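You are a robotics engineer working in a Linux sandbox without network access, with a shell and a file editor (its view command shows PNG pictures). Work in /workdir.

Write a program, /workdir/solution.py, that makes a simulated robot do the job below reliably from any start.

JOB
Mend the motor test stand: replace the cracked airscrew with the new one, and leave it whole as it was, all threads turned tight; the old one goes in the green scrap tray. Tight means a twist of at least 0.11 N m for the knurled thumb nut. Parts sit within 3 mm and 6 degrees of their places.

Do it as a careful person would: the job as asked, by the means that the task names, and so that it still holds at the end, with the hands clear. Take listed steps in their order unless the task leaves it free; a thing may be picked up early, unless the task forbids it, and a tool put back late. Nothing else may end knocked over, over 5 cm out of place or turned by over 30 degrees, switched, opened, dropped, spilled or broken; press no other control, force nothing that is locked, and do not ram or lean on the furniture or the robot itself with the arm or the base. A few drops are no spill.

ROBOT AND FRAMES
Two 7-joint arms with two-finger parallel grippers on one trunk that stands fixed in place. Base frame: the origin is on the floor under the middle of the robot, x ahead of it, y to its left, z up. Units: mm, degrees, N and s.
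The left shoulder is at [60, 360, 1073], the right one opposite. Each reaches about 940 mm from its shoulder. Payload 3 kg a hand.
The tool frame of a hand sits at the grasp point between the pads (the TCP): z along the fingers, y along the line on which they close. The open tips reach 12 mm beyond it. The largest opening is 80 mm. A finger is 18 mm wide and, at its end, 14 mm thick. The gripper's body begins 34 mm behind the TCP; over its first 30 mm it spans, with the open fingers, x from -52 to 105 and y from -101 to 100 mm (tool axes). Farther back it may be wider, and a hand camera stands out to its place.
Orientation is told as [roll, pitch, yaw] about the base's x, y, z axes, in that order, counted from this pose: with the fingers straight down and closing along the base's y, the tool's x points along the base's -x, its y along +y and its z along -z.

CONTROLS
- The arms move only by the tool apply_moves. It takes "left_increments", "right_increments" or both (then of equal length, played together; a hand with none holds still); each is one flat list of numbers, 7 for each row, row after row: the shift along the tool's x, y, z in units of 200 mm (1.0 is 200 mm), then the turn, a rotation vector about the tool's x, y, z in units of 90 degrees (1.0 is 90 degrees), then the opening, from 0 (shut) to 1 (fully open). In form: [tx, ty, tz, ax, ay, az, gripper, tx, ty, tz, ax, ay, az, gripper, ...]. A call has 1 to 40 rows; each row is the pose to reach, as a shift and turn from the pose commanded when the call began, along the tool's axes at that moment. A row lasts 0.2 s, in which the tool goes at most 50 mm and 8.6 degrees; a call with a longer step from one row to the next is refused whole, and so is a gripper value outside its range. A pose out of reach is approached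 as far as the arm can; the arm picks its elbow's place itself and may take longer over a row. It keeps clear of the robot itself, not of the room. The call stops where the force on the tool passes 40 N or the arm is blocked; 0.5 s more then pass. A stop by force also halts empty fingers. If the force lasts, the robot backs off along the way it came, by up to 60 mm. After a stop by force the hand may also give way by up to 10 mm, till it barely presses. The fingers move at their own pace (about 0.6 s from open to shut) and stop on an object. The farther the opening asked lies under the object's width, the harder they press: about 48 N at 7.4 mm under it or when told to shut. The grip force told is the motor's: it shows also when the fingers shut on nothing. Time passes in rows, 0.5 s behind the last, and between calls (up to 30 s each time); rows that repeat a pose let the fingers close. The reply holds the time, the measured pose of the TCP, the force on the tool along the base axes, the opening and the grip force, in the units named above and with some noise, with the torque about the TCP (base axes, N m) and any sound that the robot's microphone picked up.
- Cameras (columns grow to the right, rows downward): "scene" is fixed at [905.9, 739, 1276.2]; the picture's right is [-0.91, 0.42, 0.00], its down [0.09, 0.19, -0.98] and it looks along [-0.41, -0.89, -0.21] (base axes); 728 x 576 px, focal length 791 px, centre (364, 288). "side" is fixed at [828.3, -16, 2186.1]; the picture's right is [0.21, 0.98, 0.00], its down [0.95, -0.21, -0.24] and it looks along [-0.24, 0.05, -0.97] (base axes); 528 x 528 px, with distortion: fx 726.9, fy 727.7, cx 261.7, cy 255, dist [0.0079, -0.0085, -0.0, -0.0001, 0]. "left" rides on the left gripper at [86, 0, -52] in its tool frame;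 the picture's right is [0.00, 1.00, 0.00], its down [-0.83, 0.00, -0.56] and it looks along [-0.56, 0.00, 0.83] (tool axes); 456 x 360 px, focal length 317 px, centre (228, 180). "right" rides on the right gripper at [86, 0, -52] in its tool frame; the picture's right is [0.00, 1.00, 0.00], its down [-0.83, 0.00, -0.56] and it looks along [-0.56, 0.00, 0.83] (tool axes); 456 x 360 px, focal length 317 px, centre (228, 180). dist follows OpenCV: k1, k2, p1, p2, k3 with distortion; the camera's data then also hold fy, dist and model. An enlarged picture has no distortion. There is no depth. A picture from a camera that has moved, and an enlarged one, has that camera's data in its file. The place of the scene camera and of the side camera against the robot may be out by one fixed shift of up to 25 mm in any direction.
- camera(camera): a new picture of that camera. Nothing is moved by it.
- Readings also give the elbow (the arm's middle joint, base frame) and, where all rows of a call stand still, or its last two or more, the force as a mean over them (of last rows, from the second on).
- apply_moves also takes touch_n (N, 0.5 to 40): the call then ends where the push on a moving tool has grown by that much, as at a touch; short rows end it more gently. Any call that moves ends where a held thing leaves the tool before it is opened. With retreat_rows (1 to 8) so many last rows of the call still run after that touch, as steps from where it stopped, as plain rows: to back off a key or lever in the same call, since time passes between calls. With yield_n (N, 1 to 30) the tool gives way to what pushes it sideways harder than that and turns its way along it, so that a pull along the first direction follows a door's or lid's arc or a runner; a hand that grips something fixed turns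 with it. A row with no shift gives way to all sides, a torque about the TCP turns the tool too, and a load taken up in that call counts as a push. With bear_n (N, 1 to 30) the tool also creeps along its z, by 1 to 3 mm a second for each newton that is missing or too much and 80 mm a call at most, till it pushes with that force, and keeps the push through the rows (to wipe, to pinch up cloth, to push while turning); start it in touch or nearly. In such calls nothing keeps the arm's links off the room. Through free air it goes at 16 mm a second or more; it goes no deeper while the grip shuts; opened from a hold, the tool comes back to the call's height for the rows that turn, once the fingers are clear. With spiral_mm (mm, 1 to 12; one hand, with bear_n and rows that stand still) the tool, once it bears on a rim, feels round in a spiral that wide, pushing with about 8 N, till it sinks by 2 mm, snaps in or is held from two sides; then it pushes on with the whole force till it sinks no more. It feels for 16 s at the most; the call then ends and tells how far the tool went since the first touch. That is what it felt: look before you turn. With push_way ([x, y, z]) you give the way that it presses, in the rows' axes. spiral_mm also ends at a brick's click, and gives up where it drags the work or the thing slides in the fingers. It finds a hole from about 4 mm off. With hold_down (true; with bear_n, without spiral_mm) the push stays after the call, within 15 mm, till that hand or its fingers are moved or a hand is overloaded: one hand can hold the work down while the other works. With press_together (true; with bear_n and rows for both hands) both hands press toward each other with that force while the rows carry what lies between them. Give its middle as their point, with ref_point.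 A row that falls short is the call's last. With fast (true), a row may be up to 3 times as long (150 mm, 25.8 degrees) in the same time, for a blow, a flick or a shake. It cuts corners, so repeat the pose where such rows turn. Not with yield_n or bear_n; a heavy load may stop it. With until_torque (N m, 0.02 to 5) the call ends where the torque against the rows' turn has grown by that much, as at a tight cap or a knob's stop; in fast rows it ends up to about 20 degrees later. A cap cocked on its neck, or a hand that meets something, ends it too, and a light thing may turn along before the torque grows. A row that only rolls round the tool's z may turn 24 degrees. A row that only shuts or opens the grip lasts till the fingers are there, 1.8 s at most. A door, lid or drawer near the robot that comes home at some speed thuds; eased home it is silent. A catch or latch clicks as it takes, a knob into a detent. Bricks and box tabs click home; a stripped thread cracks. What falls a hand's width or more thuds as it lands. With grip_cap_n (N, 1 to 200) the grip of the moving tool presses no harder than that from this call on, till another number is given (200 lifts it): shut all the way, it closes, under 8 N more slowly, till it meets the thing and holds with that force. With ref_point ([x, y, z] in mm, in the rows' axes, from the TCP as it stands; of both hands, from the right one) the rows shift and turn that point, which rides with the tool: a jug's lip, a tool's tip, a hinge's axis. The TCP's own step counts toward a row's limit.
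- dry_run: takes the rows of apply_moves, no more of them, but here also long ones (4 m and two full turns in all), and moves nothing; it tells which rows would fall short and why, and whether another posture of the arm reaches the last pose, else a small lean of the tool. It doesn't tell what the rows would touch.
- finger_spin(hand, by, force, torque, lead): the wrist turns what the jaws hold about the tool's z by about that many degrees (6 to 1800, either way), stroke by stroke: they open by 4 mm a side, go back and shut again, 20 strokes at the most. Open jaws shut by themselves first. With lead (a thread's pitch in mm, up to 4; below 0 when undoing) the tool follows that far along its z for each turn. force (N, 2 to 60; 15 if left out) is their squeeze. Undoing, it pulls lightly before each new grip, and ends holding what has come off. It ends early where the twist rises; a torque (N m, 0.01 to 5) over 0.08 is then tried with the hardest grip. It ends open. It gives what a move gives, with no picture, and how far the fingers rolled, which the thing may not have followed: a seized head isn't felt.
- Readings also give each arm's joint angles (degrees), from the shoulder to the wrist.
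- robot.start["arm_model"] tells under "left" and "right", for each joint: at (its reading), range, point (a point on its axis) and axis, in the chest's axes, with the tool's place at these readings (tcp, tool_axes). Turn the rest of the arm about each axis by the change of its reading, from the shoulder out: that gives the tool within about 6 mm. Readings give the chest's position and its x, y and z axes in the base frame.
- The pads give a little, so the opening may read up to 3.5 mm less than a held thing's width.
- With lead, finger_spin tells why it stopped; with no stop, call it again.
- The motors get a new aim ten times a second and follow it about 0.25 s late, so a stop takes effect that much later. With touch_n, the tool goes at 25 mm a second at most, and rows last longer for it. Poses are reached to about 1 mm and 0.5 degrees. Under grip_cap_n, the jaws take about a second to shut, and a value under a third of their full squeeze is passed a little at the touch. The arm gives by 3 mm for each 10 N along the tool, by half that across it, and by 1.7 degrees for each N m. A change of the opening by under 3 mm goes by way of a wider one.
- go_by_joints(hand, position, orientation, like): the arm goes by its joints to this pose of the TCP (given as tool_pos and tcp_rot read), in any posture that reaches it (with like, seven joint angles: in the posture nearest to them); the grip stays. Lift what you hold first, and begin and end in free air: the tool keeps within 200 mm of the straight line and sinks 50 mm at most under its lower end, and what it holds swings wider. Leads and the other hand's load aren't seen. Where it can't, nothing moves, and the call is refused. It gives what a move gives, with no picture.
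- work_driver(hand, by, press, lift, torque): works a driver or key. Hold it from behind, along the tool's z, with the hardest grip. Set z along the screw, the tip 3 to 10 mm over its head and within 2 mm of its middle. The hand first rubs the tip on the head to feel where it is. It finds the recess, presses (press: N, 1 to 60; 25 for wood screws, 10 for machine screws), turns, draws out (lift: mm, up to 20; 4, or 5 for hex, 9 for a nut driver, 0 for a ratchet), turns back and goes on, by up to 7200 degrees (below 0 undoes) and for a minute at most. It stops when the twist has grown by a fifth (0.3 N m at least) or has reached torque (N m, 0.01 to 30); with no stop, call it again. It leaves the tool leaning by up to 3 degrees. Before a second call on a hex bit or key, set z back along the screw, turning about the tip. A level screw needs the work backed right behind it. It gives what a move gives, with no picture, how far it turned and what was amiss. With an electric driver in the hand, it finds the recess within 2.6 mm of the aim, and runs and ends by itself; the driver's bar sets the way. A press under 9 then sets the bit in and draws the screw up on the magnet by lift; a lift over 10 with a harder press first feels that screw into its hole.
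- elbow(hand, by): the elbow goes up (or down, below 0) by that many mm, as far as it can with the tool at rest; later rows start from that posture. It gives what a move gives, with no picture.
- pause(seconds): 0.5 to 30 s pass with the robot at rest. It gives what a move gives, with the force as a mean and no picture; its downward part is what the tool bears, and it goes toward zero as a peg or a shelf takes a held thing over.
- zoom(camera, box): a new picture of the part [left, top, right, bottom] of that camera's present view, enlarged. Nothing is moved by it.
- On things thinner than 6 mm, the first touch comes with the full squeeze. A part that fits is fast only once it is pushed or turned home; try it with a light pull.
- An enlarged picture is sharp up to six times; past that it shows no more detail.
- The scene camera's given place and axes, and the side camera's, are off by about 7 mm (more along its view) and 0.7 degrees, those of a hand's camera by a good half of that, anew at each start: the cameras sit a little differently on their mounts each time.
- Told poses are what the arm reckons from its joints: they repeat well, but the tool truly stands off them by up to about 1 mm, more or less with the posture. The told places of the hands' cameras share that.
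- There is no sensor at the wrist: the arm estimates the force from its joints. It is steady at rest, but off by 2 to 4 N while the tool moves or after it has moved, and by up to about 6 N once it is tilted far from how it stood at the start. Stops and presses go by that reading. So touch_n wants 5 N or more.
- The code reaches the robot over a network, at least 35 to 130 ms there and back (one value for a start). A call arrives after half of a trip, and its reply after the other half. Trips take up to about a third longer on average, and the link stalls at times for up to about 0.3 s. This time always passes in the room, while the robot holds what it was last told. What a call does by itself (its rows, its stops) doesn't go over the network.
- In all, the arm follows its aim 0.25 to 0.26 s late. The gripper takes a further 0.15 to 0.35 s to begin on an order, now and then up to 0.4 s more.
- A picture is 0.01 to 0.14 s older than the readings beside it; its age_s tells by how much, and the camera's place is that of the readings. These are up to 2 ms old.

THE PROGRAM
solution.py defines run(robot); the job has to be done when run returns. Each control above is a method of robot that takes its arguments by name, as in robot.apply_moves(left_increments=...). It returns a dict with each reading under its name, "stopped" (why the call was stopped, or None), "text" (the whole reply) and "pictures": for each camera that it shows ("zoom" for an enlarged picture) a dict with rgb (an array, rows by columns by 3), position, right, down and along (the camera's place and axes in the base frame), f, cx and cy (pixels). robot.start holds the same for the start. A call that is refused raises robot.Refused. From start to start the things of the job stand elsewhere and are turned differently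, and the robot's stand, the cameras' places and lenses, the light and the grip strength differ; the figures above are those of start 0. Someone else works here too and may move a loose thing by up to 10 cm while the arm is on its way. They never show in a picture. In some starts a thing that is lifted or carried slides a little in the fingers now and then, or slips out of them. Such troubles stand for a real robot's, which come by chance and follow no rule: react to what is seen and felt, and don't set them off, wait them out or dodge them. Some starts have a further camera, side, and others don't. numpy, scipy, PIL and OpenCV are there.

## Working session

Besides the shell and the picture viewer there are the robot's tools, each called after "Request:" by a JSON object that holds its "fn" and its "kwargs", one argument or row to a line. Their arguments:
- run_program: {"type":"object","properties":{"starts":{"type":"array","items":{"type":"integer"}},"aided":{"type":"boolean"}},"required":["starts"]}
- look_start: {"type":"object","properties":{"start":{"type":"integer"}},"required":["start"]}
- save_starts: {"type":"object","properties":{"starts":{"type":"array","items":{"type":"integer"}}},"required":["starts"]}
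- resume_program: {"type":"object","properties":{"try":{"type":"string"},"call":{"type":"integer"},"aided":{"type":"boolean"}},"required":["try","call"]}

Start 0 reads:
t: 0.0
left_tool_pos: [631.8, 286.0, 1276.6]
left_tcp_rot: [0.0, 0.0, 0.0]
left_contact_force: [0.0, 0.0, 0.0]
left_torque: [0.0, 0.0, 0.0]
left_opening: 79.9
left_grip_force: 0.1
left_joint angles: [3.3, 4.9, 4.3, 82.0, -0.3, 93.0, 7.6]
left_elbow: [169.0, 346.9, 1380.8]
right_tool_pos: [606.0, -163.0, 1218.4]
right_tcp_rot: [0.0, 0.0, 0.0]
right_contact_force: [0.0, 0.0, 0.0]
right_torque: [0.0, 0.0, 0.0]
right_opening: 79.9
right_grip_force: 0.2
right_joint angles: [14.9, 3.5, 5.1, 92.5, -0.3, 84.0, 20.1]
right_elbow: [155.9, -327.0, 1382.9]
chest position: [-0.1, -0.0, 1073.1]
chest axes: [[1.0, -0.0002, 0.0], [0.0002, 1.0, 0.0], [0.0, 0.0, 1.0]]
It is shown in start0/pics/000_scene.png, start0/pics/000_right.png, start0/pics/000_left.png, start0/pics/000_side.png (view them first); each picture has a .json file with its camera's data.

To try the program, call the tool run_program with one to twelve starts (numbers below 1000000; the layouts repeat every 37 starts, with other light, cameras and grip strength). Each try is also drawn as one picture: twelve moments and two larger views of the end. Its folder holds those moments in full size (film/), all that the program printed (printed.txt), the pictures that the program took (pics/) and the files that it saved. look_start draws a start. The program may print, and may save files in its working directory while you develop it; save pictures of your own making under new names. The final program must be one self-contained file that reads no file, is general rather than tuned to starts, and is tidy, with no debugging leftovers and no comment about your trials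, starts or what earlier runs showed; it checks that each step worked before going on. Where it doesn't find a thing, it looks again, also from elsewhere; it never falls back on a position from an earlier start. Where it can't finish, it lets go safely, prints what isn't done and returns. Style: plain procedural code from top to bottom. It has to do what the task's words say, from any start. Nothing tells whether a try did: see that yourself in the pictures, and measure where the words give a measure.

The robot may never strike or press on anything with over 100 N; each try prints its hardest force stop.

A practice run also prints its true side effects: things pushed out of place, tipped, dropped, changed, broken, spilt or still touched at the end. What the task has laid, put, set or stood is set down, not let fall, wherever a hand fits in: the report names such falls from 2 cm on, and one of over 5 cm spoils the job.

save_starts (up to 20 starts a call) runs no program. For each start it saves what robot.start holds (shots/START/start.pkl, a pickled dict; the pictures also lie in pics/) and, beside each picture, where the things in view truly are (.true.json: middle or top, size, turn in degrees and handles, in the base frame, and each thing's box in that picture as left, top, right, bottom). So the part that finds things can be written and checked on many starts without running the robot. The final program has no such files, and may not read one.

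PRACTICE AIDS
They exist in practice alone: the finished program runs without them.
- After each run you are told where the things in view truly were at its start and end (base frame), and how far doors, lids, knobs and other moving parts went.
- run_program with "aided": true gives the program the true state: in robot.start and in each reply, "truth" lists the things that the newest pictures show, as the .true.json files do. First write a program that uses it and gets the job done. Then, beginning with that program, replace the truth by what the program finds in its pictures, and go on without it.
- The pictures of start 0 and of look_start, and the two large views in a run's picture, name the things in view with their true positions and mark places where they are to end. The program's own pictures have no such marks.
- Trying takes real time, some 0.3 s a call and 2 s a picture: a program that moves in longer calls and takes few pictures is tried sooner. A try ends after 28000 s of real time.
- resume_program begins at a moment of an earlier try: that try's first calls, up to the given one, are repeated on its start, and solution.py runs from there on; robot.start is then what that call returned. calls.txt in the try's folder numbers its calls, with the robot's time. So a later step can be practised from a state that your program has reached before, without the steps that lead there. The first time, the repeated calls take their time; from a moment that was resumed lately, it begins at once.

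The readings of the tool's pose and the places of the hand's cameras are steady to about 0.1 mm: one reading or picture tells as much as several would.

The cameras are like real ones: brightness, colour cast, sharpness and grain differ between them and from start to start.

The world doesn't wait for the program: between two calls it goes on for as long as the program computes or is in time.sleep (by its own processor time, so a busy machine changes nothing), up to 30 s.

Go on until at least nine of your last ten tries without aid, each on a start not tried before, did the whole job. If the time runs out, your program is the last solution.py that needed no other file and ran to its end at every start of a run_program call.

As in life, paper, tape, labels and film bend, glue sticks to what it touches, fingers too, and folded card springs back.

```bash
cd /workdir; ls -laR . | head -50; cat start0/pics/*.json; nproc; free -g; python3 -c "import numpy, scipy, cv2, PIL; print(numpy.__version__, scipy.__version__, cv2.__version__, PIL.__version__)"
```

```text
.:
total 16
drwxr-xr-x  4 agent agent 4096 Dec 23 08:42 .
drwxr-xr-x 22 root  root  4096 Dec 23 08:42 ..
drwxr-xr-x  2 agent agent 4096 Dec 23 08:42 pics
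drwxr-xr-x  3 agent agent 4096 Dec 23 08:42 start0

./pics:
total 8
drwxr-xr-x 2 agent agent 4096 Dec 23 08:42 .
drwxr-xr-x 4 agent agent 4096 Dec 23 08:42 ..

./start0:
total 12
drwxr-xr-x 3 agent agent 4096 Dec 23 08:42 .
drwxr-xr-x 4 agent agent 4096 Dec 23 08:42 ..
drwxr-xr-x 2 agent agent 4096 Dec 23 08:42 pics

./start0/pics:
total 1468
drwxr-xr-x 2 agent agent   4096 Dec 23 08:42 .
drwxr-xr-x 3 agent agent   4096 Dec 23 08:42 ..
-rw-r--r-- 1 agent agent    191 Jan  1  1970 000_left.json
-rw-r--r-- 1 agent agent 275813 Jan  1  1970 000_left.png
-rw-r--r-- 1 agent agent    192 Jan  1  1970 000_right.json
-rw-r--r-- 1 agent agent 247544 Jan  1  1970 000_right.png
-rw-r--r-- 1 agent agent    195 Jan  1  1970 000_scene.json
-rw-r--r-- 1 agent agent 515007 Jan  1  1970 000_scene.png
-rw-r--r-- 1 agent agent    270 Jan  1  1970 000_side.json
-rw-r--r-- 1 agent agent 431213 Jan  1  1970 000_side.png
{"position": [544.5, 286.7, 1330.1], "right": [0.0007, 1.0, 0.0002], "down": [0.827, -0.0008, 0.5621], "along": [0.5621, -0.0002, -0.827], "f": 317.0, "cx": 228.0, "cy": 180.0, "age_s": 0.04}{"position": [519.5, -162.8, 1269.7], "right": [0.0008, 1.0, 0.0015], "down": [0.8271, -0.0014, 0.562], "along": [0.562, 0.0008, -0.8271], "f": 317.0, "cx": 228.0, "cy": 180.0, "age_s": 0.029}{"position": [905.9, 739.0, 1276.2], "right": [-0.9059, 0.4236, 0.0], "down": [0.0885, 0.1893, -0.9779], "along": [-0.4142, -0.8859, -0.209], "f": 791.3, "cx": 364.0, "cy": 288.0, "age_s": 0.025}{"position": [828.3, -16.0, 2186.1], "right": [0.215, 0.9766, 0.0], "down": [0.9478, -0.2086, -0.241], "along": [-0.2354, 0.0518, -0.9705], "f": 726.9, "cx": 261.7, "cy": 255.0, "fy": 727.7, "dist": [0.0079, -0.0085, -0.0, -0.0001, 0], "model": "radial", "age_s": 0.027}2
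               total        used        free      shared  buff/cache   available
Mem:               3           0           3           0           0           3
Swap:              0           0           0
2.3.5 1.16.1 4.12.0 12.3.0
```

View /workdir/start0/pics/000_scene.png

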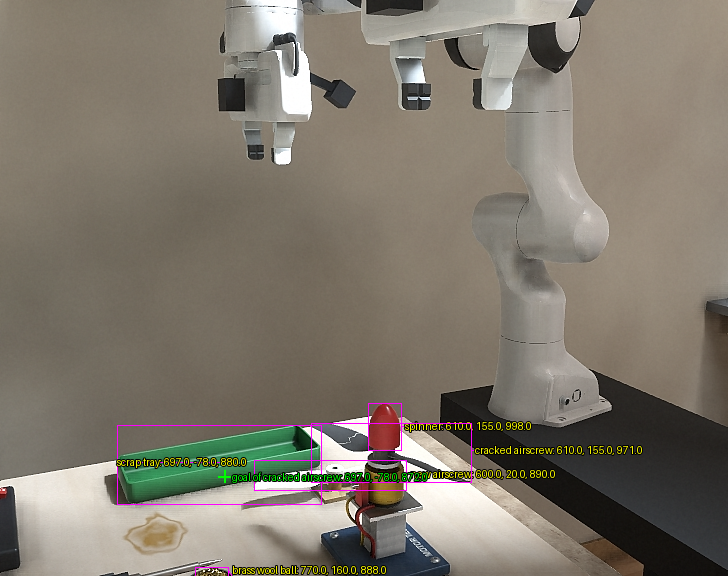

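View /workdir/start0/pics/000_right.png

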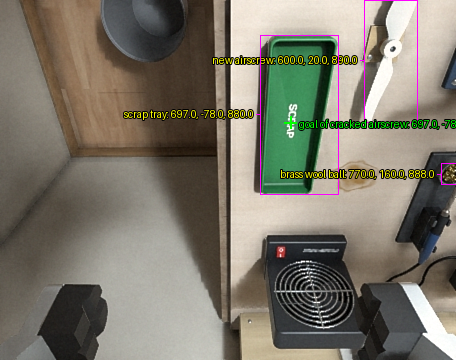

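View /workdir/start0/pics/000_left.png

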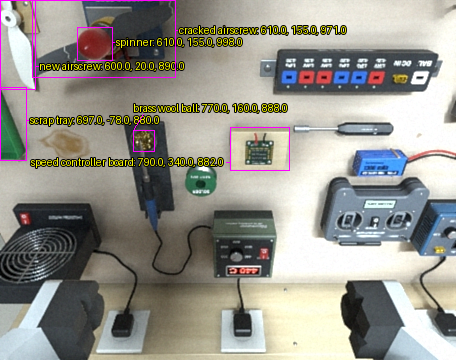

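View /workdir/start0/pics/000_side.png

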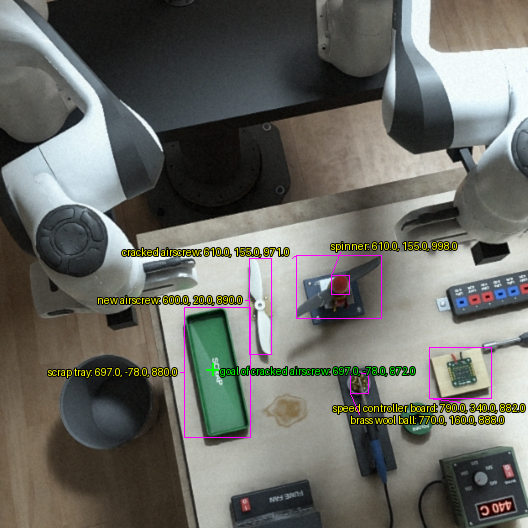

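Request:
{"fn": "save_starts", "kwargs": {
  "starts": [0,1,2,3,4,5,6,7,8,9,10,11,12,13,14,15,16,17,18,19]
}}

```text
shots/0: start.pkl, pics/000_scene.true.json, pics/000_right.true.json, pics/000_left.true.json, pics/000_side.true.json
shots/1: start.pkl, pics/000_scene.true.json, pics/000_right.true.json, pics/000_left.true.json, pics/000_side.true.json
shots/2: start.pkl, pics/000_scene.true.json, pics/000_right.true.json, pics/000_left.true.json, pics/000_side.true.json
shots/3: start.pkl, pics/000_scene.true.json, pics/000_right.true.json, pics/000_left.true.json, pics/000_side.true.json
shots/4: start.pkl, pics/000_scene.true.json, pics/000_right.true.json, pics/000_left.true.json, pics/000_side.true.json
shots/5: start.pkl, pics/000_scene.true.json, pics/000_right.true.json, pics/000_left.true.json, pics/000_side.true.json
shots/6: start.pkl, pics/000_scene.true.json, pics/000_right.true.json, pics/000_left.true.json, pics/000_side.true.json
shots/7: start.pkl, pics/000_scene.true.json, pics/000_right.true.json, pics/000_left.true.json, pics/000_side.true.json
shots/8: start.pkl, pics/000_scene.true.json, pics/000_right.true.json, pics/000_left.true.json, pics/000_side.true.json
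shots/9: start.pkl, pics/000_scene.true.json, pics/000_right.true.json, pics/000_left.true.json, pics/000_side.true.json
shots/10: start.pkl, pics/000_scene.true.json, pics/000_right.true.json, pics/000_left.true.json, pics/000_side.true.json
shots/11: start.pkl, pics/000_scene.true.json, pics/000_right.true.json, pics/000_left.true.json, pics/000_side.true.json
shots/12: start.pkl, pics/000_scene.true.json, pics/000_right.true.json, pics/000_left.true.json, pics/000_side.true.json
shots/13: start.pkl, pics/000_scene.true.json, pics/000_right.true.json, pics/000_left.true.json, pics/000_side.true.json
shots/14: start.pkl, pics/000_scene.true.json, pics/000_right.true.json, pics/000_left.true.json, pics/000_side.true.json
shots/15: start.pkl, pics/000_scene.true.json, pics/000_right.true.json, pics/000_left.true.json, pics/000_side.true.json
shots/16: start.pkl, pics/000_scene.true.json, pics/000_right.true.json, pics/000_left.true.json, pics/000_side.true.json
shots/17: start.pkl, pics/000_scene.true.json, pics/000_right.true.json, pics/000_left.true.json, pics/000_side.true.json
shots/18: start.pkl, pics/000_scene.true.json, pics/000_right.true.json, pics/000_left.true.json, pics/000_side.true.json
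shots/19: start.pkl, pics/000_scene.true.json, pics/000_right.true.json, pics/000_left.true.json, pics/000_side.true.json
```

Request:
{"fn": "save_starts", "kwargs": {
  "starts": [20,21,22,23,24,25,26,27,28,29,30,31,32,33,34,35,36]
}}

```text
shots/20: start.pkl, pics/000_scene.true.json, pics/000_right.true.json, pics/000_left.true.json, pics/000_side.true.json
shots/21: start.pkl, pics/000_scene.true.json, pics/000_right.true.json, pics/000_left.true.json, pics/000_side.true.json
shots/22: start.pkl, pics/000_scene.true.json, pics/000_right.true.json, pics/000_left.true.json, pics/000_side.true.json
shots/23: start.pkl, pics/000_scene.true.json, pics/000_right.true.json, pics/000_left.true.json, pics/000_side.true.json
shots/24: start.pkl, pics/000_scene.true.json, pics/000_right.true.json, pics/000_left.true.json, pics/000_side.true.json
shots/25: start.pkl, pics/000_scene.true.json, pics/000_right.true.json, pics/000_left.true.json, pics/000_side.true.json
shots/26: start.pkl, pics/000_scene.true.json, pics/000_right.true.json, pics/000_left.true.json, pics/000_side.true.json
shots/27: start.pkl, pics/000_scene.true.json, pics/000_right.true.json, pics/000_left.true.json, pics/000_side.true.json
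shots/28: start.pkl, pics/000_scene.true.json, pics/000_right.true.json, pics/000_left.true.json, pics/000_side.true.json
shots/29: start.pkl, pics/000_scene.true.json, pics/000_right.true.json, pics/000_left.true.json, pics/000_side.true.json
shots/30: start.pkl, pics/000_scene.true.json, pics/000_right.true.json, pics/000_left.true.json, pics/000_side.true.json
shots/31: start.pkl, pics/000_scene.true.json, pics/000_right.true.json, pics/000_left.true.json, pics/000_side.true.json
shots/32: start.pkl, pics/000_scene.true.json, pics/000_right.true.json, pics/000_left.true.json, pics/000_side.true.json
shots/33: start.pkl, pics/000_scene.true.json, pics/000_right.true.json, pics/000_left.true.json, pics/000_side.true.json
shots/34: start.pkl, pics/000_scene.true.json, pics/000_right.true.json, pics/000_left.true.json, pics/000_side.true.json
shots/35: start.pkl, pics/000_scene.true.json, pics/000_right.true.json, pics/000_left.true.json, pics/000_side.true.json
shots/36: start.pkl, pics/000_scene.true.json, pics/000_right.true.json, pics/000_left.true.json, pics/000_side.true.json
```

```bash
cd /workdir; ls shots/0 shots/0/pics; cat shots/0/pics/*.true.json; python3 -c "
import pickle
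s=pickle.load(open('shots/0/start.pkl','rb'))
for k,v in s.items():
    if k!='pictures': print(k,v)
for k,v in s['pictures'].items(): print(k,{a:(b if a!='rgb' else b.shape) for a,b in v.items()})
"
```

```text
shots/0:
pics
start.pkl

shots/0/pics:
000_left.json
000_left.png
000_left.true.json
000_right.json
000_right.png
000_right.true.json
000_scene.json
000_scene.png
000_scene.true.json
000_side.json
000_side.png
000_side.true.json
{"time_s": 0.0, "things": [{"name": "new airscrew", "centre": [600.0, 20.0, 890.0], "size": [178.0, 27.0, 11.0], "yaw": 0.0, "tilt": 0, "foot_top_z": [885.0, 896.0], "box": [0, 0, 35, 89]}, {"name": "spinner", "centre": [610.0, 155.0, 998.0], "size": [28.0, 27.0, 37.0], "yaw": -90.0, "tilt": 0, "foot_top_z": [979.0, 1016.0], "box": [77, 27, 112, 60]}, {"name": "cracked airscrew", "centre": [610.0, 155.0, 971.0], "size": [178.0, 27.0, 11.0], "yaw": -65.0, "tilt": 0, "foot_top_z": [966.0, 977.0], "box": [32, 0, 175, 77]}, {"name": "green scrap tray", "top": [697.0, -78.0, 872.0], "size": [68.0, 208.0], "yaw": -90.0}, {"name": "scrap tray", "centre": [697.0, -78.0, 880.0], "size": [75.0, 215.0, 25.0], "yaw": -90.0, "tilt": 0, "foot_top_z": [868.0, 893.0], "box": [0, 87, 26, 160]}, {"name": "speed controller board", "centre": [790.0, 340.0, 882.0], "size": [90.0, 70.0, 27.0], "yaw": -90.0, "tilt": 0, "foot_top_z": [868.0, 895.0], "box": [230, 127, 289, 170]}, {"name": "brass wool ball", "centre": [770.0, 160.0, 888.0], "size": [33.0, 33.0, 21.0], "yaw": -90.0, "tilt": 0, "foot_top_z": [878.0, 899.0], "box": [133, 130, 154, 151]}]}{"time_s": 0.0, "things": [{"name": "new airscrew", "centre": [600.0, 20.0, 890.0], "size": [178.0, 27.0, 11.0], "yaw": 0.0, "tilt": 0, "foot_top_z": [885.0, 896.0], "box": [364, 0, 417, 122]}, {"name": "spinner", "centre":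 [610.0, 155.0, 998.0], "size": [28.0, 27.0, 37.0], "yaw": -90.0, "tilt": 0, "foot_top_z": [979.0, 1016.0]}, {"name": "cracked airscrew", "centre": [610.0, 155.0, 971.0], "size": [178.0, 27.0, 11.0], "yaw": -65.0, "tilt": 0, "foot_top_z": [966.0, 977.0]}, {"name": "green scrap tray", "top": [697.0, -78.0, 872.0], "size": [68.0, 208.0], "yaw": -90.0}, {"name": "scrap tray", "centre": [697.0, -78.0, 880.0], "size": [75.0, 215.0, 25.0], "yaw": -90.0, "tilt": 0, "foot_top_z": [868.0, 893.0], "box": [260, 35, 338, 194]}, {"name": "speed controller board", "centre": [790.0, 340.0, 882.0], "size": [90.0, 70.0, 27.0], "yaw": -90.0, "tilt": 0, "foot_top_z": [868.0, 895.0]}, {"name": "brass wool ball", "centre": [770.0, 160.0, 888.0], "size": [33.0, 33.0, 21.0], "yaw": -90.0, "tilt": 0, "foot_top_z": [878.0, 899.0], "box": [441, 163, 456, 184]}]}{"time_s": 0.0, "things": [{"name": "new airscrew", "centre": [600.0, 20.0, 890.0], "size": [178.0, 27.0, 11.0], "yaw": 0.0, "tilt": 0, "foot_top_z": [885.0, 896.0], "box": [254, 460, 406, 490]}, {"name": "spinner", "centre": [610.0, 155.0, 998.0], "size": [28.0, 27.0, 37.0], "yaw": -90.0, "tilt": 0, "foot_top_z": [979.0, 1016.0], "box": [368, 403, 401, 450]}, {"name": "cracked airscrew", "centre": [610.0, 155.0, 971.0], "size": [178.0, 27.0, 11.0], "yaw": -65.0, "tilt": 0, "foot_top_z": [966.0, 977.0], "box": [311, 423, 471, 482]}, {"name": "green scrap tray", "top": [697.0, -78.0, 872.0], "size": [68.0, 208.0], "yaw": -90.0}, {"name": "scrap tray", "centre": [697.0, -78.0, 880.0], "size": [75.0, 215.0, 25.0], "yaw": -90.0, "tilt": 0, "foot_top_z": [868.0, 893.0], "box": [117, 425, 321, 504]}, {"name": "speed controller board", "centre": [790.0, 340.0, 882.0], "size": [90.0, 70.0, 27.0], "yaw": -90.0, "tilt": 0, "foot_top_z": [868.0, 895.0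]}, {"name": "brass wool ball", "centre": [770.0, 160.0, 888.0], "size": [33.0, 33.0, 21.0], "yaw": -90.0, "tilt": 0, "foot_top_z": [878.0, 899.0], "box": [195, 567, 228, 576]}]}{"time_s": 0.0, "things": [{"name": "new airscrew", "centre": [600.0, 20.0, 890.0], "size": [178.0, 27.0, 11.0], "yaw": 0.0, "tilt": 0, "foot_top_z": [885.0, 896.0], "box": [249, 258, 271, 354]}, {"name": "spinner", "centre": [610.0, 155.0, 998.0], "size": [28.0, 27.0, 37.0], "yaw": -90.0, "tilt": 0, "foot_top_z": [979.0, 1016.0], "box": [331, 275, 349, 294]}, {"name": "cracked airscrew", "centre": [610.0, 155.0, 971.0], "size": [178.0, 27.0, 11.0], "yaw": -65.0, "tilt": 0, "foot_top_z": [966.0, 977.0], "box": [296, 255, 381, 318]}, {"name": "green scrap tray", "top": [697.0, -78.0, 872.0], "size": [68.0, 208.0], "yaw": -90.0}, {"name": "scrap tray", "centre": [697.0, -78.0, 880.0], "size": [75.0, 215.0, 25.0], "yaw": -90.0, "tilt": 0, "foot_top_z": [868.0, 893.0], "box": [184, 307, 250, 437]}, {"name": "speed controller board", "centre": [790.0, 340.0, 882.0], "size": [90.0, 70.0, 27.0], "yaw": -90.0, "tilt": 0, "foot_top_z": [868.0, 895.0], "box": [429, 347, 491, 398]}, {"name": "brass wool ball", "centre": [770.0, 160.0, 888.0], "size": [33.0, 33.0, 21.0], "yaw": -90.0, "tilt": 0, "foot_top_z": [878.0, 899.0], "box": [350, 373, 368, 393]}]}stopped None
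text t: 0.0
left_tool_pos: [631.8, 286.0, 1276.6]
left_tcp_rot: [0.0, 0.0, 0.0]
left_contact_force: [0.0, 0.0, 0.0]
left_torque: [0.0, 0.0, 0.0]
left_opening: 79.9
left_grip_force: 0.1
left_joint angles: [3.3, 4.9, 4.3, 82.0, -0.3, 93.0, 7.6]
left_elbow: [169.0, 346.9, 1380.8]
right_tool_pos: [606.0, -163.0, 1218.4]
right_tcp_rot: [0.0, 0.0, 0.0]
right_contact_force: [0.0, 0.0, 0.0]
right_torque: [0.0, 0.0, 0.0]
right_opening: 79.9
right_grip_force: 0.2
right_joint angles: [14.9, 3.5, 5.1, 92.5, -0.3, 84.0, 20.1]
right_elbow: [155.9, -327.0, 1382.9]
chest position: [-0.1, -0.0, 1073.1]
chest axes: [[1.0, -0.0002, 0.0], [0.0002, 1.0, 0.0], [0.0, 0.0, 1.0]]
t 0.0
left_tool_pos [631.8, 286.0, 1276.6]
left_tcp_rot [0.0, 0.0, 0.0]
left_contact_force [0.0, 0.0, 0.0]
left_torque [0.0, 0.0, 0.0]
left_opening 79.9
left_grip_force 0.1
left_joint angles [3.3, 4.9, 4.3, 82.0, -0.3, 93.0, 7.6]
left_elbow [169.0, 346.9, 1380.8]
right_tool_pos [606.0, -163.0, 1218.4]
right_tcp_rot [0.0, 0.0, 0.0]
right_contact_force [0.0, 0.0, 0.0]
right_torque [0.0, 0.0, 0.0]
right_opening 79.9
right_grip_force 0.2
right_joint angles [14.9, 3.5, 5.1, 92.5, -0.3, 84.0, 20.1]
right_elbow [155.9, -327.0, 1382.9]
chest position [-0.1, -0.0, 1073.1]
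chest axes [[1.0, -0.0002, 0.0], [0.0002, 1.0, 0.0], [0.0, 0.0, 1.0]]
arm_model {'left': {'at': [3.31, 4.94, 4.31, 82.04, -0.33, 93.01, 7.57], 'range': [[-164.0, 164.0], [-99.0, 99.0], [-164.0, 164.0], [6.0, 174.0], [-164.0, 164.0], [-33.0, 179.0], [-209.0, 119.0]], 'point': [[60.0, 360.0, 0.0], [60.0, 360.0, 0.0], [87.1, 358.4, 314.8], [168.6, 347.5, 307.8], [544.4, 298.0, 410.5], [544.4, 298.0, 410.5], [631.7, 286.3, 303.5]], 'axis': [[0.0, 0.0, -1.0], [0.0577, 0.9983, 0.0], [-0.0859, 0.005, -0.9963], [0.1324, 0.9912, -0.0065], [-0.9898, 0.1319, -0.053], [0.1321, 0.9912, -0.0007], [-0.0004, 0.0008, 1.0]], 'slides': [False, False, False, False, False, False, False], 'tcp': [631.7, 286.2, 203.5], 'tool_axes': [[-1.0, 0.0004, -0.0004], [0.0004, 1.0, -0.0008], [0.0004, -0.0008, -1.0]]}, 'right': {'at': [14.93, 3.54, 5.11, 92.46, -0.31, 84.01, 20.06], 'range': [[-164.0, 164.0], [-99.0, 99.0], [-164.0, 164.0], [6.0, 174.0], [-164.0, 164.0], [-33.0, 179.0], [-209.0, 119.0]], 'point': [[60.0, -360.0, 0.0], [60.0, -360.0, 0.0], [78.8, -355.0, 315.4], [156.2, -326.7, 310.3], [523.2, -193.2, 352.3], [523.2, -193.2, 352.3], [605.8, -163.0, 245.4]], 'axis': [[0.0, 0.0, 1.0], [-0.2577, 0.9662, 0.0], [0.0596, 0.0159, 0.9981], [-0.3425, 0.9395, 0.0055], [0.9342, 0.3412, -0.1042], [-0.343, 0.9393, 0.0001], [0.0001, 0.0001, -1.0]], 'slides': [False, False, False, False, False, False, False], 'tcp': [605.9, -163.0, 145.4], 'tool_axes': [[-1.0, 0.0, -0.0001], [0.0, 1.0, 0.0001], [0.0001, 0.0001, -1.0]]}}
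scene {'position': array([ 905.9,  739. , 1276.2]), 'right': array([-0.9059,  0.4236,  0.    ]), 'down': array([ 0.0885,  0.1893, -0.9779]), 'along': array([-0.4142, -0.8859, -0.209 ]), 'f': 791.3, 'cx': 364.0, 'cy': 288.0, 'age_s': 0.025, 'rgb': (576, 728, 3)}
right {'position': array([ 519.5, -162.8, 1269.7]), 'right': array([8.0e-04, 1.0e+00, 1.5e-03]), 'down': array([ 0.8271, -0.0014,  0.562 ]), 'along': array([ 5.620e-01,  8.000e-04, -8.271e-01]), 'f': 317.0, 'cx': 228.0, 'cy': 180.0, 'age_s': 0.029, 'rgb': (360, 456, 3)}
left {'position': array([ 544.5,  286.7, 1330.1]), 'right': array([7.e-04, 1.e+00, 2.e-04]), 'down': array([ 8.270e-01, -8.000e-04,  5.621e-01]), 'along': array([ 5.621e-01, -2.000e-04, -8.270e-01]), 'f': 317.0, 'cx': 228.0, 'cy': 180.0, 'age_s': 0.04, 'rgb': (360, 456, 3)}
side {'position': array([ 828.3,  -16. , 2186.1]), 'right': array([0.215 , 0.9766, 0.    ]), 'down': array([ 0.9478, -0.2086, -0.241 ]), 'along': array([-0.2354,  0.0518, -0.9705]), 'f': 726.9, 'cx': 261.7, 'cy': 255.0, 'fy': 727.7, 'dist': array([ 0.0079, -0.0085, -0.    , -0.0001,  0.    ]), 'model': 'radial', 'age_s': 0.027, 'rgb': (528, 528, 3)}
```

```bash
cd /workdir; cat > dump.py <<'E'
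import pickle,json,glob,numpy as np
for i in range(37):
    s=pickle.load(open(f'shots/{i}/start.pkl','rb'))
    T={}
    for f in glob.glob(f'shots/{i}/pics/*.true.json'):
        for t in json.load(open(f))['things']: T[t['name']]=t
    def g(n):
        t=T.get(n)
        return f"{t['centre']} {t['yaw']} {t['size']}" if t else None
    print(i,'new',g('new airscrew'),'| spin',g('spinner'),'| old',T.get('cracked airscrew',{}).get('yaw'),'| tray',g('scrap tray'), list(s['pictures']), s['left_tool_pos'], s['right_tool_pos'], s['chest position'])
    print('     ',[n for n in T if n not in('new airscrew','spinner','cracked airscrew','scrap tray','green scrap tray')], s['left_tcp_rot'], s['right_tcp_rot'])
E
python3 dump.py
```

```text
0 new [600.0, 20.0, 890.0] 0.0 [178.0, 27.0, 11.0] | spin [610.0, 155.0, 998.0] -90.0 [28.0, 27.0, 37.0] | old -65.0 | tray [697.0, -78.0, 880.0] -90.0 [75.0, 215.0, 25.0] ['scene', 'right', 'left', 'side'] [631.8, 286.0, 1276.6] [606.0, -163.0, 1218.4] [-0.1, -0.0, 1073.1]
      ['speed controller board', 'brass wool ball'] [0.0, 0.0, 0.0] [0.0, 0.0, 0.0]
1 new [700.0, -80.0, 890.0] 0.0 [178.0, 27.0, 11.0] | spin [710.0, 55.0, 998.0] -90.0 [28.0, 27.0, 37.0] | old -65.0 | tray None ['scene', 'right', 'left', 'side'] [513.8, 141.0, 1282.1] [462.7, -297.8, 1271.2] [0.0, -0.0, 1073.1]
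      ['stick cell'] [0.0, 0.0, -0.1] [0.0, 0.0, -0.1]
2 new [700.0, -80.0, 890.0] 0.0 [178.0, 27.0, 11.0] | spin [710.0, 55.0, 998.0] -90.0 [28.0, 27.0, 37.0] | old -65.0 | tray [742.0, -168.0, 880.0] -90.0 [75.0, 215.0, 25.0] ['scene', 'right', 'left', 'side'] [561.0, 137.5, 1260.3] [573.8, -235.7, 1240.9] [0.0, 0.1, 1073.2]
      ['stick cell'] [0.0, 0.0, 0.2] [0.0, 0.0, 0.0]
3 new [600.0, -30.0, 890.0] 0.0 [178.0, 27.0, 11.0] | spin [610.0, 105.0, 998.0] -90.0 [28.0, 27.0, 37.0] | old -65.0 | tray [630.0, -102.0, 880.0] -89.0 [75.0, 215.0, 25.0] ['scene', 'right', 'left', 'side'] [490.9, 241.2, 1209.3] [538.9, -190.6, 1228.8] [0.2, 0.1, 1072.9]
      ['stick cell', 'field pack plug', 'field pack lead', 'brass wool ball', 'speed controller board'] [0.0, 0.0, 0.0] [0.0, 0.0, 0.0]
4 new [600.0, -80.0, 890.0] 0.0 [178.0, 27.0, 11.0] | spin [610.0, 55.0, 998.0] -90.0 [28.0, 27.0, 37.0] | old -65.0 | tray [706.0, -169.0, 880.0] -81.0 [75.0, 215.0, 25.0] ['scene', 'right', 'left', 'side'] [564.2, 216.0, 1253.0] [570.7, -309.3, 1195.3] [-0.0, 0.0, 1073.1]
      ['stick cell', 'field pack plug', 'speed controller board', 'field pack lead', 'brass wool ball', 'balance plug'] [0.0, 0.0, 0.0] [-0.1, -0.2, 0.0]
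5 new [650.0, -130.0, 890.0] 0.0 [178.0, 27.0, 11.0] | spin [660.0, 5.0, 998.0] -90.0 [28.0, 27.0, 37.0] | old -65.0 | tray [642.0, -232.0, 880.0] -95.0 [75.0, 215.0, 25.0] ['scene', 'right', 'left', 'side'] [519.2, 67.7, 1301.2] [574.3, -339.0, 1200.8] [0.1, 0.1, 1073.2]
      ['stick cell'] [0.0, 0.0, 0.0] [0.0, 0.0, 0.0]
6 new [700.0, 70.0, 890.0] 0.0 [178.0, 27.0, 11.0] | spin [710.0, 205.0, 998.0] -90.0 [28.0, 27.0, 37.0] | old -65.0 | tray [705.0, -41.0, 880.0] -93.0 [75.0, 215.0, 25.0] ['scene', 'right', 'left', 'side'] [524.7, 254.5, 1251.9] [545.6, -169.5, 1234.1] [0.1, -0.1, 1073.1]
      ['stick cell'] [0.0, 0.0, 0.0] [0.0, 0.0, 0.0]
7 new [700.0, -30.0, 890.0] 0.0 [178.0, 27.0, 11.0] | spin [710.0, 105.0, 998.0] -90.0 [28.0, 27.0, 37.0] | old -65.0 | tray [710.0, -146.0, 880.0] -85.0 [75.0, 215.0, 25.0] ['scene', 'right', 'left', 'side'] [636.5, 255.5, 1226.8] [601.1, -341.9, 1201.8] [-0.2, 0.0, 1072.8]
      ['stick cell', 'field pack plug', 'field pack lead', 'speed controller board', 'brass wool ball'] [0.0, 0.1, -0.1] [0.0, 0.0, 0.0]
8 new [750.0, 20.0, 890.0] 0.0 [178.0, 27.0, 11.0] | spin [760.0, 155.0, 998.0] -90.0 [28.0, 27.0, 37.0] | old -65.0 | tray None ['scene', 'right', 'left', 'side'] [501.5, 230.5, 1231.4] [523.8, -209.6, 1223.4] [-0.0, 0.2, 1073.1]
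      ['stick cell'] [0.0, 0.0, -0.1] [0.0, 0.0, 0.0]
9 new [700.0, 20.0, 890.0] 0.0 [178.0, 27.0, 11.0] | spin [710.0, 155.0, 998.0] -90.0 [28.0, 27.0, 37.0] | old -65.0 | tray [730.0, -68.0, 880.0] -97.0 [75.0, 215.0, 25.0] ['scene', 'right', 'left', 'side'] [573.3, 277.2, 1214.4] [522.5, -243.3, 1199.5] [-0.1, -0.1, 1073.0]
      ['stick cell', 'field pack plug', 'balance plug', 'field pack lead'] [0.0, 0.0, -0.1] [0.0, 0.0, 0.0]
10 new [750.0, 20.0, 890.0] 0.0 [178.0, 27.0, 11.0] | spin [760.0, 155.0, 998.0] -90.0 [28.0, 27.0, 37.0] | old -65.0 | tray None ['scene', 'right', 'left', 'side'] [456.7, 244.9, 1300.7] [597.5, -262.7, 1240.6] [-0.0, 0.0, 1073.0]
      [] [0.0, 0.0, 0.0] [0.2, 0.0, -0.2]
11 new [750.0, -30.0, 890.0] 0.0 [178.0, 27.0, 11.0] | spin [760.0, 105.0, 998.0] -90.0 [28.0, 27.0, 37.0] | old -65.0 | tray None ['scene', 'right', 'left', 'side'] [501.8, 162.8, 1293.9] [485.1, -201.7, 1204.2] [-0.0, -0.1, 1073.0]
      [] [0.0, 0.0, 0.0] [0.0, 0.0, 0.0]
12 new [600.0, 70.0, 890.0] 0.0 [178.0, 27.0, 11.0] | spin [610.0, 205.0, 998.0] -90.0 [28.0, 27.0, 37.0] | old -65.0 | tray [562.0, -16.0, 880.0] 93.0 [75.0, 215.0, 25.0] ['scene', 'right', 'left', 'side'] [557.6, 285.6, 1205.3] [586.6, -165.5, 1214.7] [-0.0, 0.2, 1073.0]
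      ['stick cell', 'brass wool ball', 'speed controller board', 'solder reel', 'soldering iron', 'field pack plug'] [0.0, 0.0, 0.0] [0.0, 0.0, 0.0]
13 new [600.0, 70.0, 890.0] 0.0 [178.0, 27.0, 11.0] | spin [610.0, 205.0, 998.0] -90.0 [28.0, 27.0, 37.0] | old -65.0 | tray None ['scene', 'right', 'left', 'side'] [537.3, 322.4, 1211.2] [520.0, -154.9, 1300.4] [0.1, -0.0, 1072.9]
      ['stick cell', 'brass wool ball', 'speed controller board'] [0.0, -0.1, -0.1] [0.0, 0.1, 0.1]
14 new [700.0, -30.0, 890.0] 0.0 [178.0, 27.0, 11.0] | spin [710.0, 105.0, 998.0] -90.0 [28.0, 27.0, 37.0] | old -65.0 | tray None ['scene', 'right', 'left', 'side'] [607.6, 298.7, 1191.5] [566.5, -252.7, 1269.9] [-0.1, 0.1, 1072.9]
      ['stick cell', 'field pack plug', 'field pack lead', 'balance plug', 'balance lead', 'speed controller board', 'nut driver'] [0.0, 0.0, 0.1] [0.0, 0.0, 0.0]
15 new [750.0, -80.0, 890.0] 0.0 [178.0, 27.0, 11.0] | spin [760.0, 55.0, 998.0] -90.0 [28.0, 27.0, 37.0] | old -65.0 | tray None ['scene', 'right', 'left', 'side'] [560.7, 170.3, 1270.7] [476.0, -241.5, 1268.8] [0.1, 0.0, 1072.9]
      ['stick cell'] [0.0, 0.0, 0.0] [-0.3, 0.1, 0.1]
16 new [650.0, 20.0, 890.0] 0.0 [178.0, 27.0, 11.0] | spin [660.0, 155.0, 998.0] -90.0 [28.0, 27.0, 37.0] | old -65.0 | tray [641.0, -76.0, 880.0] -91.0 [75.0, 215.0, 25.0] ['scene', 'right', 'left', 'side'] [458.0, 240.9, 1202.3] [569.5, -160.8, 1227.6] [0.2, 0.1, 1072.9]
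      ['stick cell'] [0.0, 0.0, 0.0] [0.0, 0.0, 0.0]
17 new [700.0, -80.0, 890.0] 0.0 [178.0, 27.0, 11.0] | spin [710.0, 55.0, 998.0] -90.0 [28.0, 27.0, 37.0] | old -65.0 | tray None ['scene', 'right', 'left', 'side'] [546.1, 149.2, 1208.2] [538.9, -313.4, 1252.3] [0.1, -0.0, 1073.0]
      ['stick cell', 'field pack plug'] [0.0, 0.0, 0.0] [0.0, 0.0, 0.0]
18 new [750.0, -30.0, 890.0] 0.0 [178.0, 27.0, 11.0] | spin [760.0, 105.0, 998.0] -90.0 [28.0, 27.0, 37.0] | old -65.0 | tray [749.0, -122.0, 880.0] -104.0 [75.0, 215.0, 25.0] ['scene', 'right', 'left', 'side'] [456.7, 163.9, 1283.1] [640.5, -227.5, 1231.2] [0.0, -0.1, 1073.0]
      [] [0.0, 0.0, 0.0] [0.0, 0.0, 0.0]
19 new [750.0, -80.0, 890.0] 0.0 [178.0, 27.0, 11.0] | spin [760.0, 55.0, 998.0] -90.0 [28.0, 27.0, 37.0] | old -65.0 | tray None ['scene', 'right', 'left', 'side'] [454.8, 169.2, 1299.7] [467.2, -252.8, 1215.8] [-0.2, 0.1, 1073.0]
      [] [0.0, 0.0, 0.0] [0.0, 0.0, -0.1]
20 new [650.0, -130.0, 890.0] 0.0 [178.0, 27.0, 11.0] | spin [660.0, 5.0, 998.0] -90.0 [28.0, 27.0, 37.0] | old -65.0 | tray [648.0, -219.0, 880.0] -88.0 [75.0, 215.0, 25.0] ['scene', 'right', 'left', 'side'] [475.3, 100.7, 1287.0] [498.3, -324.2, 1271.0] [0.0, 0.1, 1073.0]
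      ['stick cell'] [0.0, 0.0, 0.2] [0.0, 0.0, 0.0]
21 new [700.0, -80.0, 890.0] 0.0 [178.0, 27.0, 11.0] | spin [710.0, 55.0, 998.0] -90.0 [28.0, 27.0, 37.0] | old -65.0 | tray None ['scene', 'right', 'left', 'side'] [616.5, 253.6, 1269.4] [478.5, -282.8, 1293.1] [-0.1, 0.0, 1073.1]
      ['stick cell', 'field pack plug', 'field pack lead', 'balance plug'] [0.0, 0.0, 0.0] [0.0, 0.0, -0.1]
22 new [750.0, -30.0, 890.0] 0.0 [178.0, 27.0, 11.0] | spin [760.0, 105.0, 998.0] -90.0 [28.0, 27.0, 37.0] | old -65.0 | tray None ['scene', 'right', 'left', 'side'] [488.3, 199.3, 1281.9] [480.6, -233.3, 1239.8] [-0.0, -0.1, 1073.0]
      ['stick cell'] [0.0, 0.0, 0.0] [0.0, 0.0, -0.1]
23 new [650.0, -30.0, 890.0] 0.0 [178.0, 27.0, 11.0] | spin [660.0, 105.0, 998.0] -90.0 [28.0, 27.0, 37.0] | old -65.0 | tray [639.0, -124.0, 880.0] 104.0 [75.0, 215.0, 25.0] ['scene', 'right', 'left', 'side'] [589.6, 221.0, 1222.1] [576.5, -269.6, 1194.5] [0.1, -0.0, 1072.9]
      ['stick cell', 'brass wool ball', 'field pack plug', 'speed controller board', 'field pack lead'] [0.0, 0.0, 0.0] [0.0, -0.1, -0.1]
24 new [700.0, -80.0, 890.0] 0.0 [178.0, 27.0, 11.0] | spin [710.0, 55.0, 998.0] -90.0 [28.0, 27.0, 37.0] | old -65.0 | tray None ['scene', 'right', 'left', 'side'] [580.0, 204.0, 1219.0] [584.0, -279.5, 1295.4] [-0.0, -0.0, 1073.1]
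      ['stick cell', 'field pack plug', 'field pack lead', 'balance plug'] [0.0, 0.0, -0.1] [0.0, 0.0, 0.0]
25 new [750.0, -30.0, 890.0] 0.0 [178.0, 27.0, 11.0] | spin [760.0, 105.0, 998.0] -90.0 [28.0, 27.0, 37.0] | old -65.0 | tray None ['scene', 'right', 'left', 'side'] [459.4, 155.8, 1282.4] [574.4, -260.8, 1292.2] [-0.1, 0.1, 1073.2]
      [] [0.0, 0.0, 0.0] [0.0, 0.0, 0.0]
26 new [650.0, 20.0, 890.0] 0.0 [178.0, 27.0, 11.0] | spin [660.0, 155.0, 998.0] -90.0 [28.0, 27.0, 37.0] | old -65.0 | tray [739.0, -86.0, 880.0] -94.0 [75.0, 215.0, 25.0] ['scene', 'right', 'left', 'side'] [542.8, 321.4, 1257.7] [503.1, -245.1, 1191.2] [0.0, -0.0, 1073.0]
      ['stick cell', 'field pack plug', 'field pack lead'] [0.0, -0.1, 0.0] [0.0, 0.0, -0.1]
27 new [650.0, 20.0, 890.0] 0.0 [178.0, 27.0, 11.0] | spin [660.0, 155.0, 998.0] -90.0 [28.0, 27.0, 37.0] | old -65.0 | tray [637.0, -74.0, 880.0] -105.0 [75.0, 215.0, 25.0] ['scene', 'right', 'left', 'side'] [516.7, 200.8, 1299.7] [562.5, -220.6, 1200.1] [-0.0, 0.0, 1073.0]
      ['stick cell'] [0.0, 0.0, 0.0] [0.0, 0.0, 0.0]
28 new [700.0, -80.0, 890.0] 0.0 [178.0, 27.0, 11.0] | spin [710.0, 55.0, 998.0] -90.0 [28.0, 27.0, 37.0] | old -65.0 | tray None ['scene', 'right', 'left', 'side'] [641.3, 192.2, 1211.7] [550.3, -315.6, 1263.4] [0.1, 0.1, 1072.9]
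      ['stick cell', 'field pack plug', 'speed controller board', 'brass wool ball', 'field pack lead', 'balance plug', 'nut driver'] [0.0, 0.0, 0.0] [0.0, 0.0, 0.0]
29 new [750.0, -80.0, 890.0] 0.0 [178.0, 27.0, 11.0] | spin [760.0, 55.0, 998.0] -90.0 [28.0, 27.0, 37.0] | old -65.0 | tray None ['scene', 'right', 'left', 'side'] [593.9, 235.2, 1214.9] [520.8, -318.9, 1231.9] [0.0, -0.0, 1072.9]
      ['stick cell', 'field pack plug', 'balance plug', 'field pack lead'] [0.0, -0.1, 0.0] [0.0, 0.0, 0.0]
30 new [650.0, -80.0, 890.0] 0.0 [178.0, 27.0, 11.0] | spin [660.0, 55.0, 998.0] -90.0 [28.0, 27.0, 37.0] | old -65.0 | tray None ['scene', 'right', 'left', 'side'] [472.5, 111.0, 1243.1] [458.8, -276.9, 1254.5] [0.1, -0.1, 1072.9]
      ['stick cell'] [0.0, 0.0, -0.1] [0.0, 0.1, -0.1]
31 new [700.0, 70.0, 890.0] 0.0 [178.0, 27.0, 11.0] | spin [710.0, 205.0, 998.0] -90.0 [28.0, 27.0, 37.0] | old -65.0 | tray None ['scene', 'right', 'left', 'side'] [541.9, 370.7, 1235.1] [463.7, -144.3, 1283.3] [-0.1, 0.0, 1072.8]
      ['stick cell', 'field pack plug', 'balance plug', 'field pack lead'] [0.0, 0.0, 0.1] [0.0, -0.2, 0.0]
32 new [700.0, -130.0, 890.0] 0.0 [178.0, 27.0, 11.0] | spin [710.0, 5.0, 998.0] -90.0 [28.0, 27.0, 37.0] | old -65.0 | tray None ['scene', 'right', 'left', 'side'] [532.0, 116.4, 1277.2] [479.4, -325.3, 1227.8] [0.1, 0.2, 1073.2]
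      ['stick cell'] [0.0, 0.0, 0.0] [0.0, 0.0, -0.1]
33 new [650.0, -30.0, 890.0] 0.0 [178.0, 27.0, 11.0] | spin [660.0, 105.0, 998.0] -90.0 [28.0, 27.0, 37.0] | old -65.0 | tray [699.0, -131.0, 880.0] -97.0 [75.0, 215.0, 25.0] ['scene', 'right', 'left', 'side'] [649.8, 224.6, 1223.8] [629.4, -292.1, 1221.9] [0.1, -0.1, 1073.0]
      ['stick cell', 'brass wool ball', 'speed controller board', 'solder reel', 'field pack plug', 'soldering iron', 'nut driver'] [0.0, 0.0, 0.0] [0.0, 0.0, 0.0]
34 new [700.0, -130.0, 890.0] 0.0 [178.0, 27.0, 11.0] | spin [710.0, 5.0, 998.0] -90.0 [28.0, 27.0, 37.0] | old -65.0 | tray [668.0, -221.0, 880.0] 77.0 [75.0, 215.0, 25.0] ['scene', 'right', 'left', 'side'] [551.5, 90.9, 1221.2] [525.9, -378.2, 1238.7] [-0.2, 0.1, 1073.0]
      ['stick cell'] [0.0, 0.2, -0.1] [0.0, 0.0, 0.0]
35 new [650.0, -30.0, 890.0] 0.0 [178.0, 27.0, 11.0] | spin [660.0, 105.0, 998.0] -90.0 [28.0, 27.0, 37.0] | old -65.0 | tray [637.0, -146.0, 880.0] -86.0 [75.0, 215.0, 25.0] ['scene', 'right', 'left', 'side'] [559.4, 262.4, 1298.4] [527.9, -218.2, 1283.5] [-0.1, 0.0, 1072.9]
      ['stick cell'] [0.0, 0.0, 0.0] [-0.1, 0.1, -0.1]
36 new [750.0, -80.0, 890.0] 0.0 [178.0, 27.0, 11.0] | spin [760.0, 55.0, 998.0] -90.0 [28.0, 27.0, 37.0] | old -65.0 | tray None ['scene', 'right', 'left', 'side'] [583.4, 205.6, 1192.6] [531.9, -265.7, 1274.5] [-0.1, 0.1, 1072.9]
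      ['stick cell', 'field pack plug', 'balance plug', 'field pack lead'] [0.0, 0.0, -0.1] [0.0, 0.0, 0.0]
```

```bash
cd /workdir; cat > mont.py <<'E'
import sys,cv2,numpy as np
def mont(files,out,cols,scale=1.0,crop=None):
    ims=[]
    for f in files:
        im=cv2.imread(f) if isinstance(f,str) else f
        if crop: im=im[crop[1]:crop[3],crop[0]:crop[2]]
        ims.append(cv2.resize(im,None,fx=scale,fy=scale,interpolation=cv2.INTER_AREA if scale<1 else cv2.INTER_CUBIC))
    h=max(i.shape[0] for i in ims); w=max(i.shape[1] for i in ims)
    rows=(len(ims)+cols-1)//cols
    M=np.zeros((rows*h,cols*w,3),np.uint8)
    for k,i in enumerate(ims):
        M[k//cols*h:k//cols*h+i.shape[0],k%cols*w:k%cols*w+i.shape[1]]=i
    cv2.imwrite(out,M)
if __name__=='__main__':
    mont(sys.argv[4:],sys.argv[1],int(sys.argv[2]),float(sys.argv[3]))
E
mkdir -p v; python3 mont.py v/side.png 4 0.8 $(for i in $(seq 1 12); do echo shots/$i/pics/000_side.png; done); python3 mont.py v/scene.png 3 0.7 $(for i in $(seq 1 12); do echo shots/$i/pics/000_scene.png; done)
```

```text
(no output)
```

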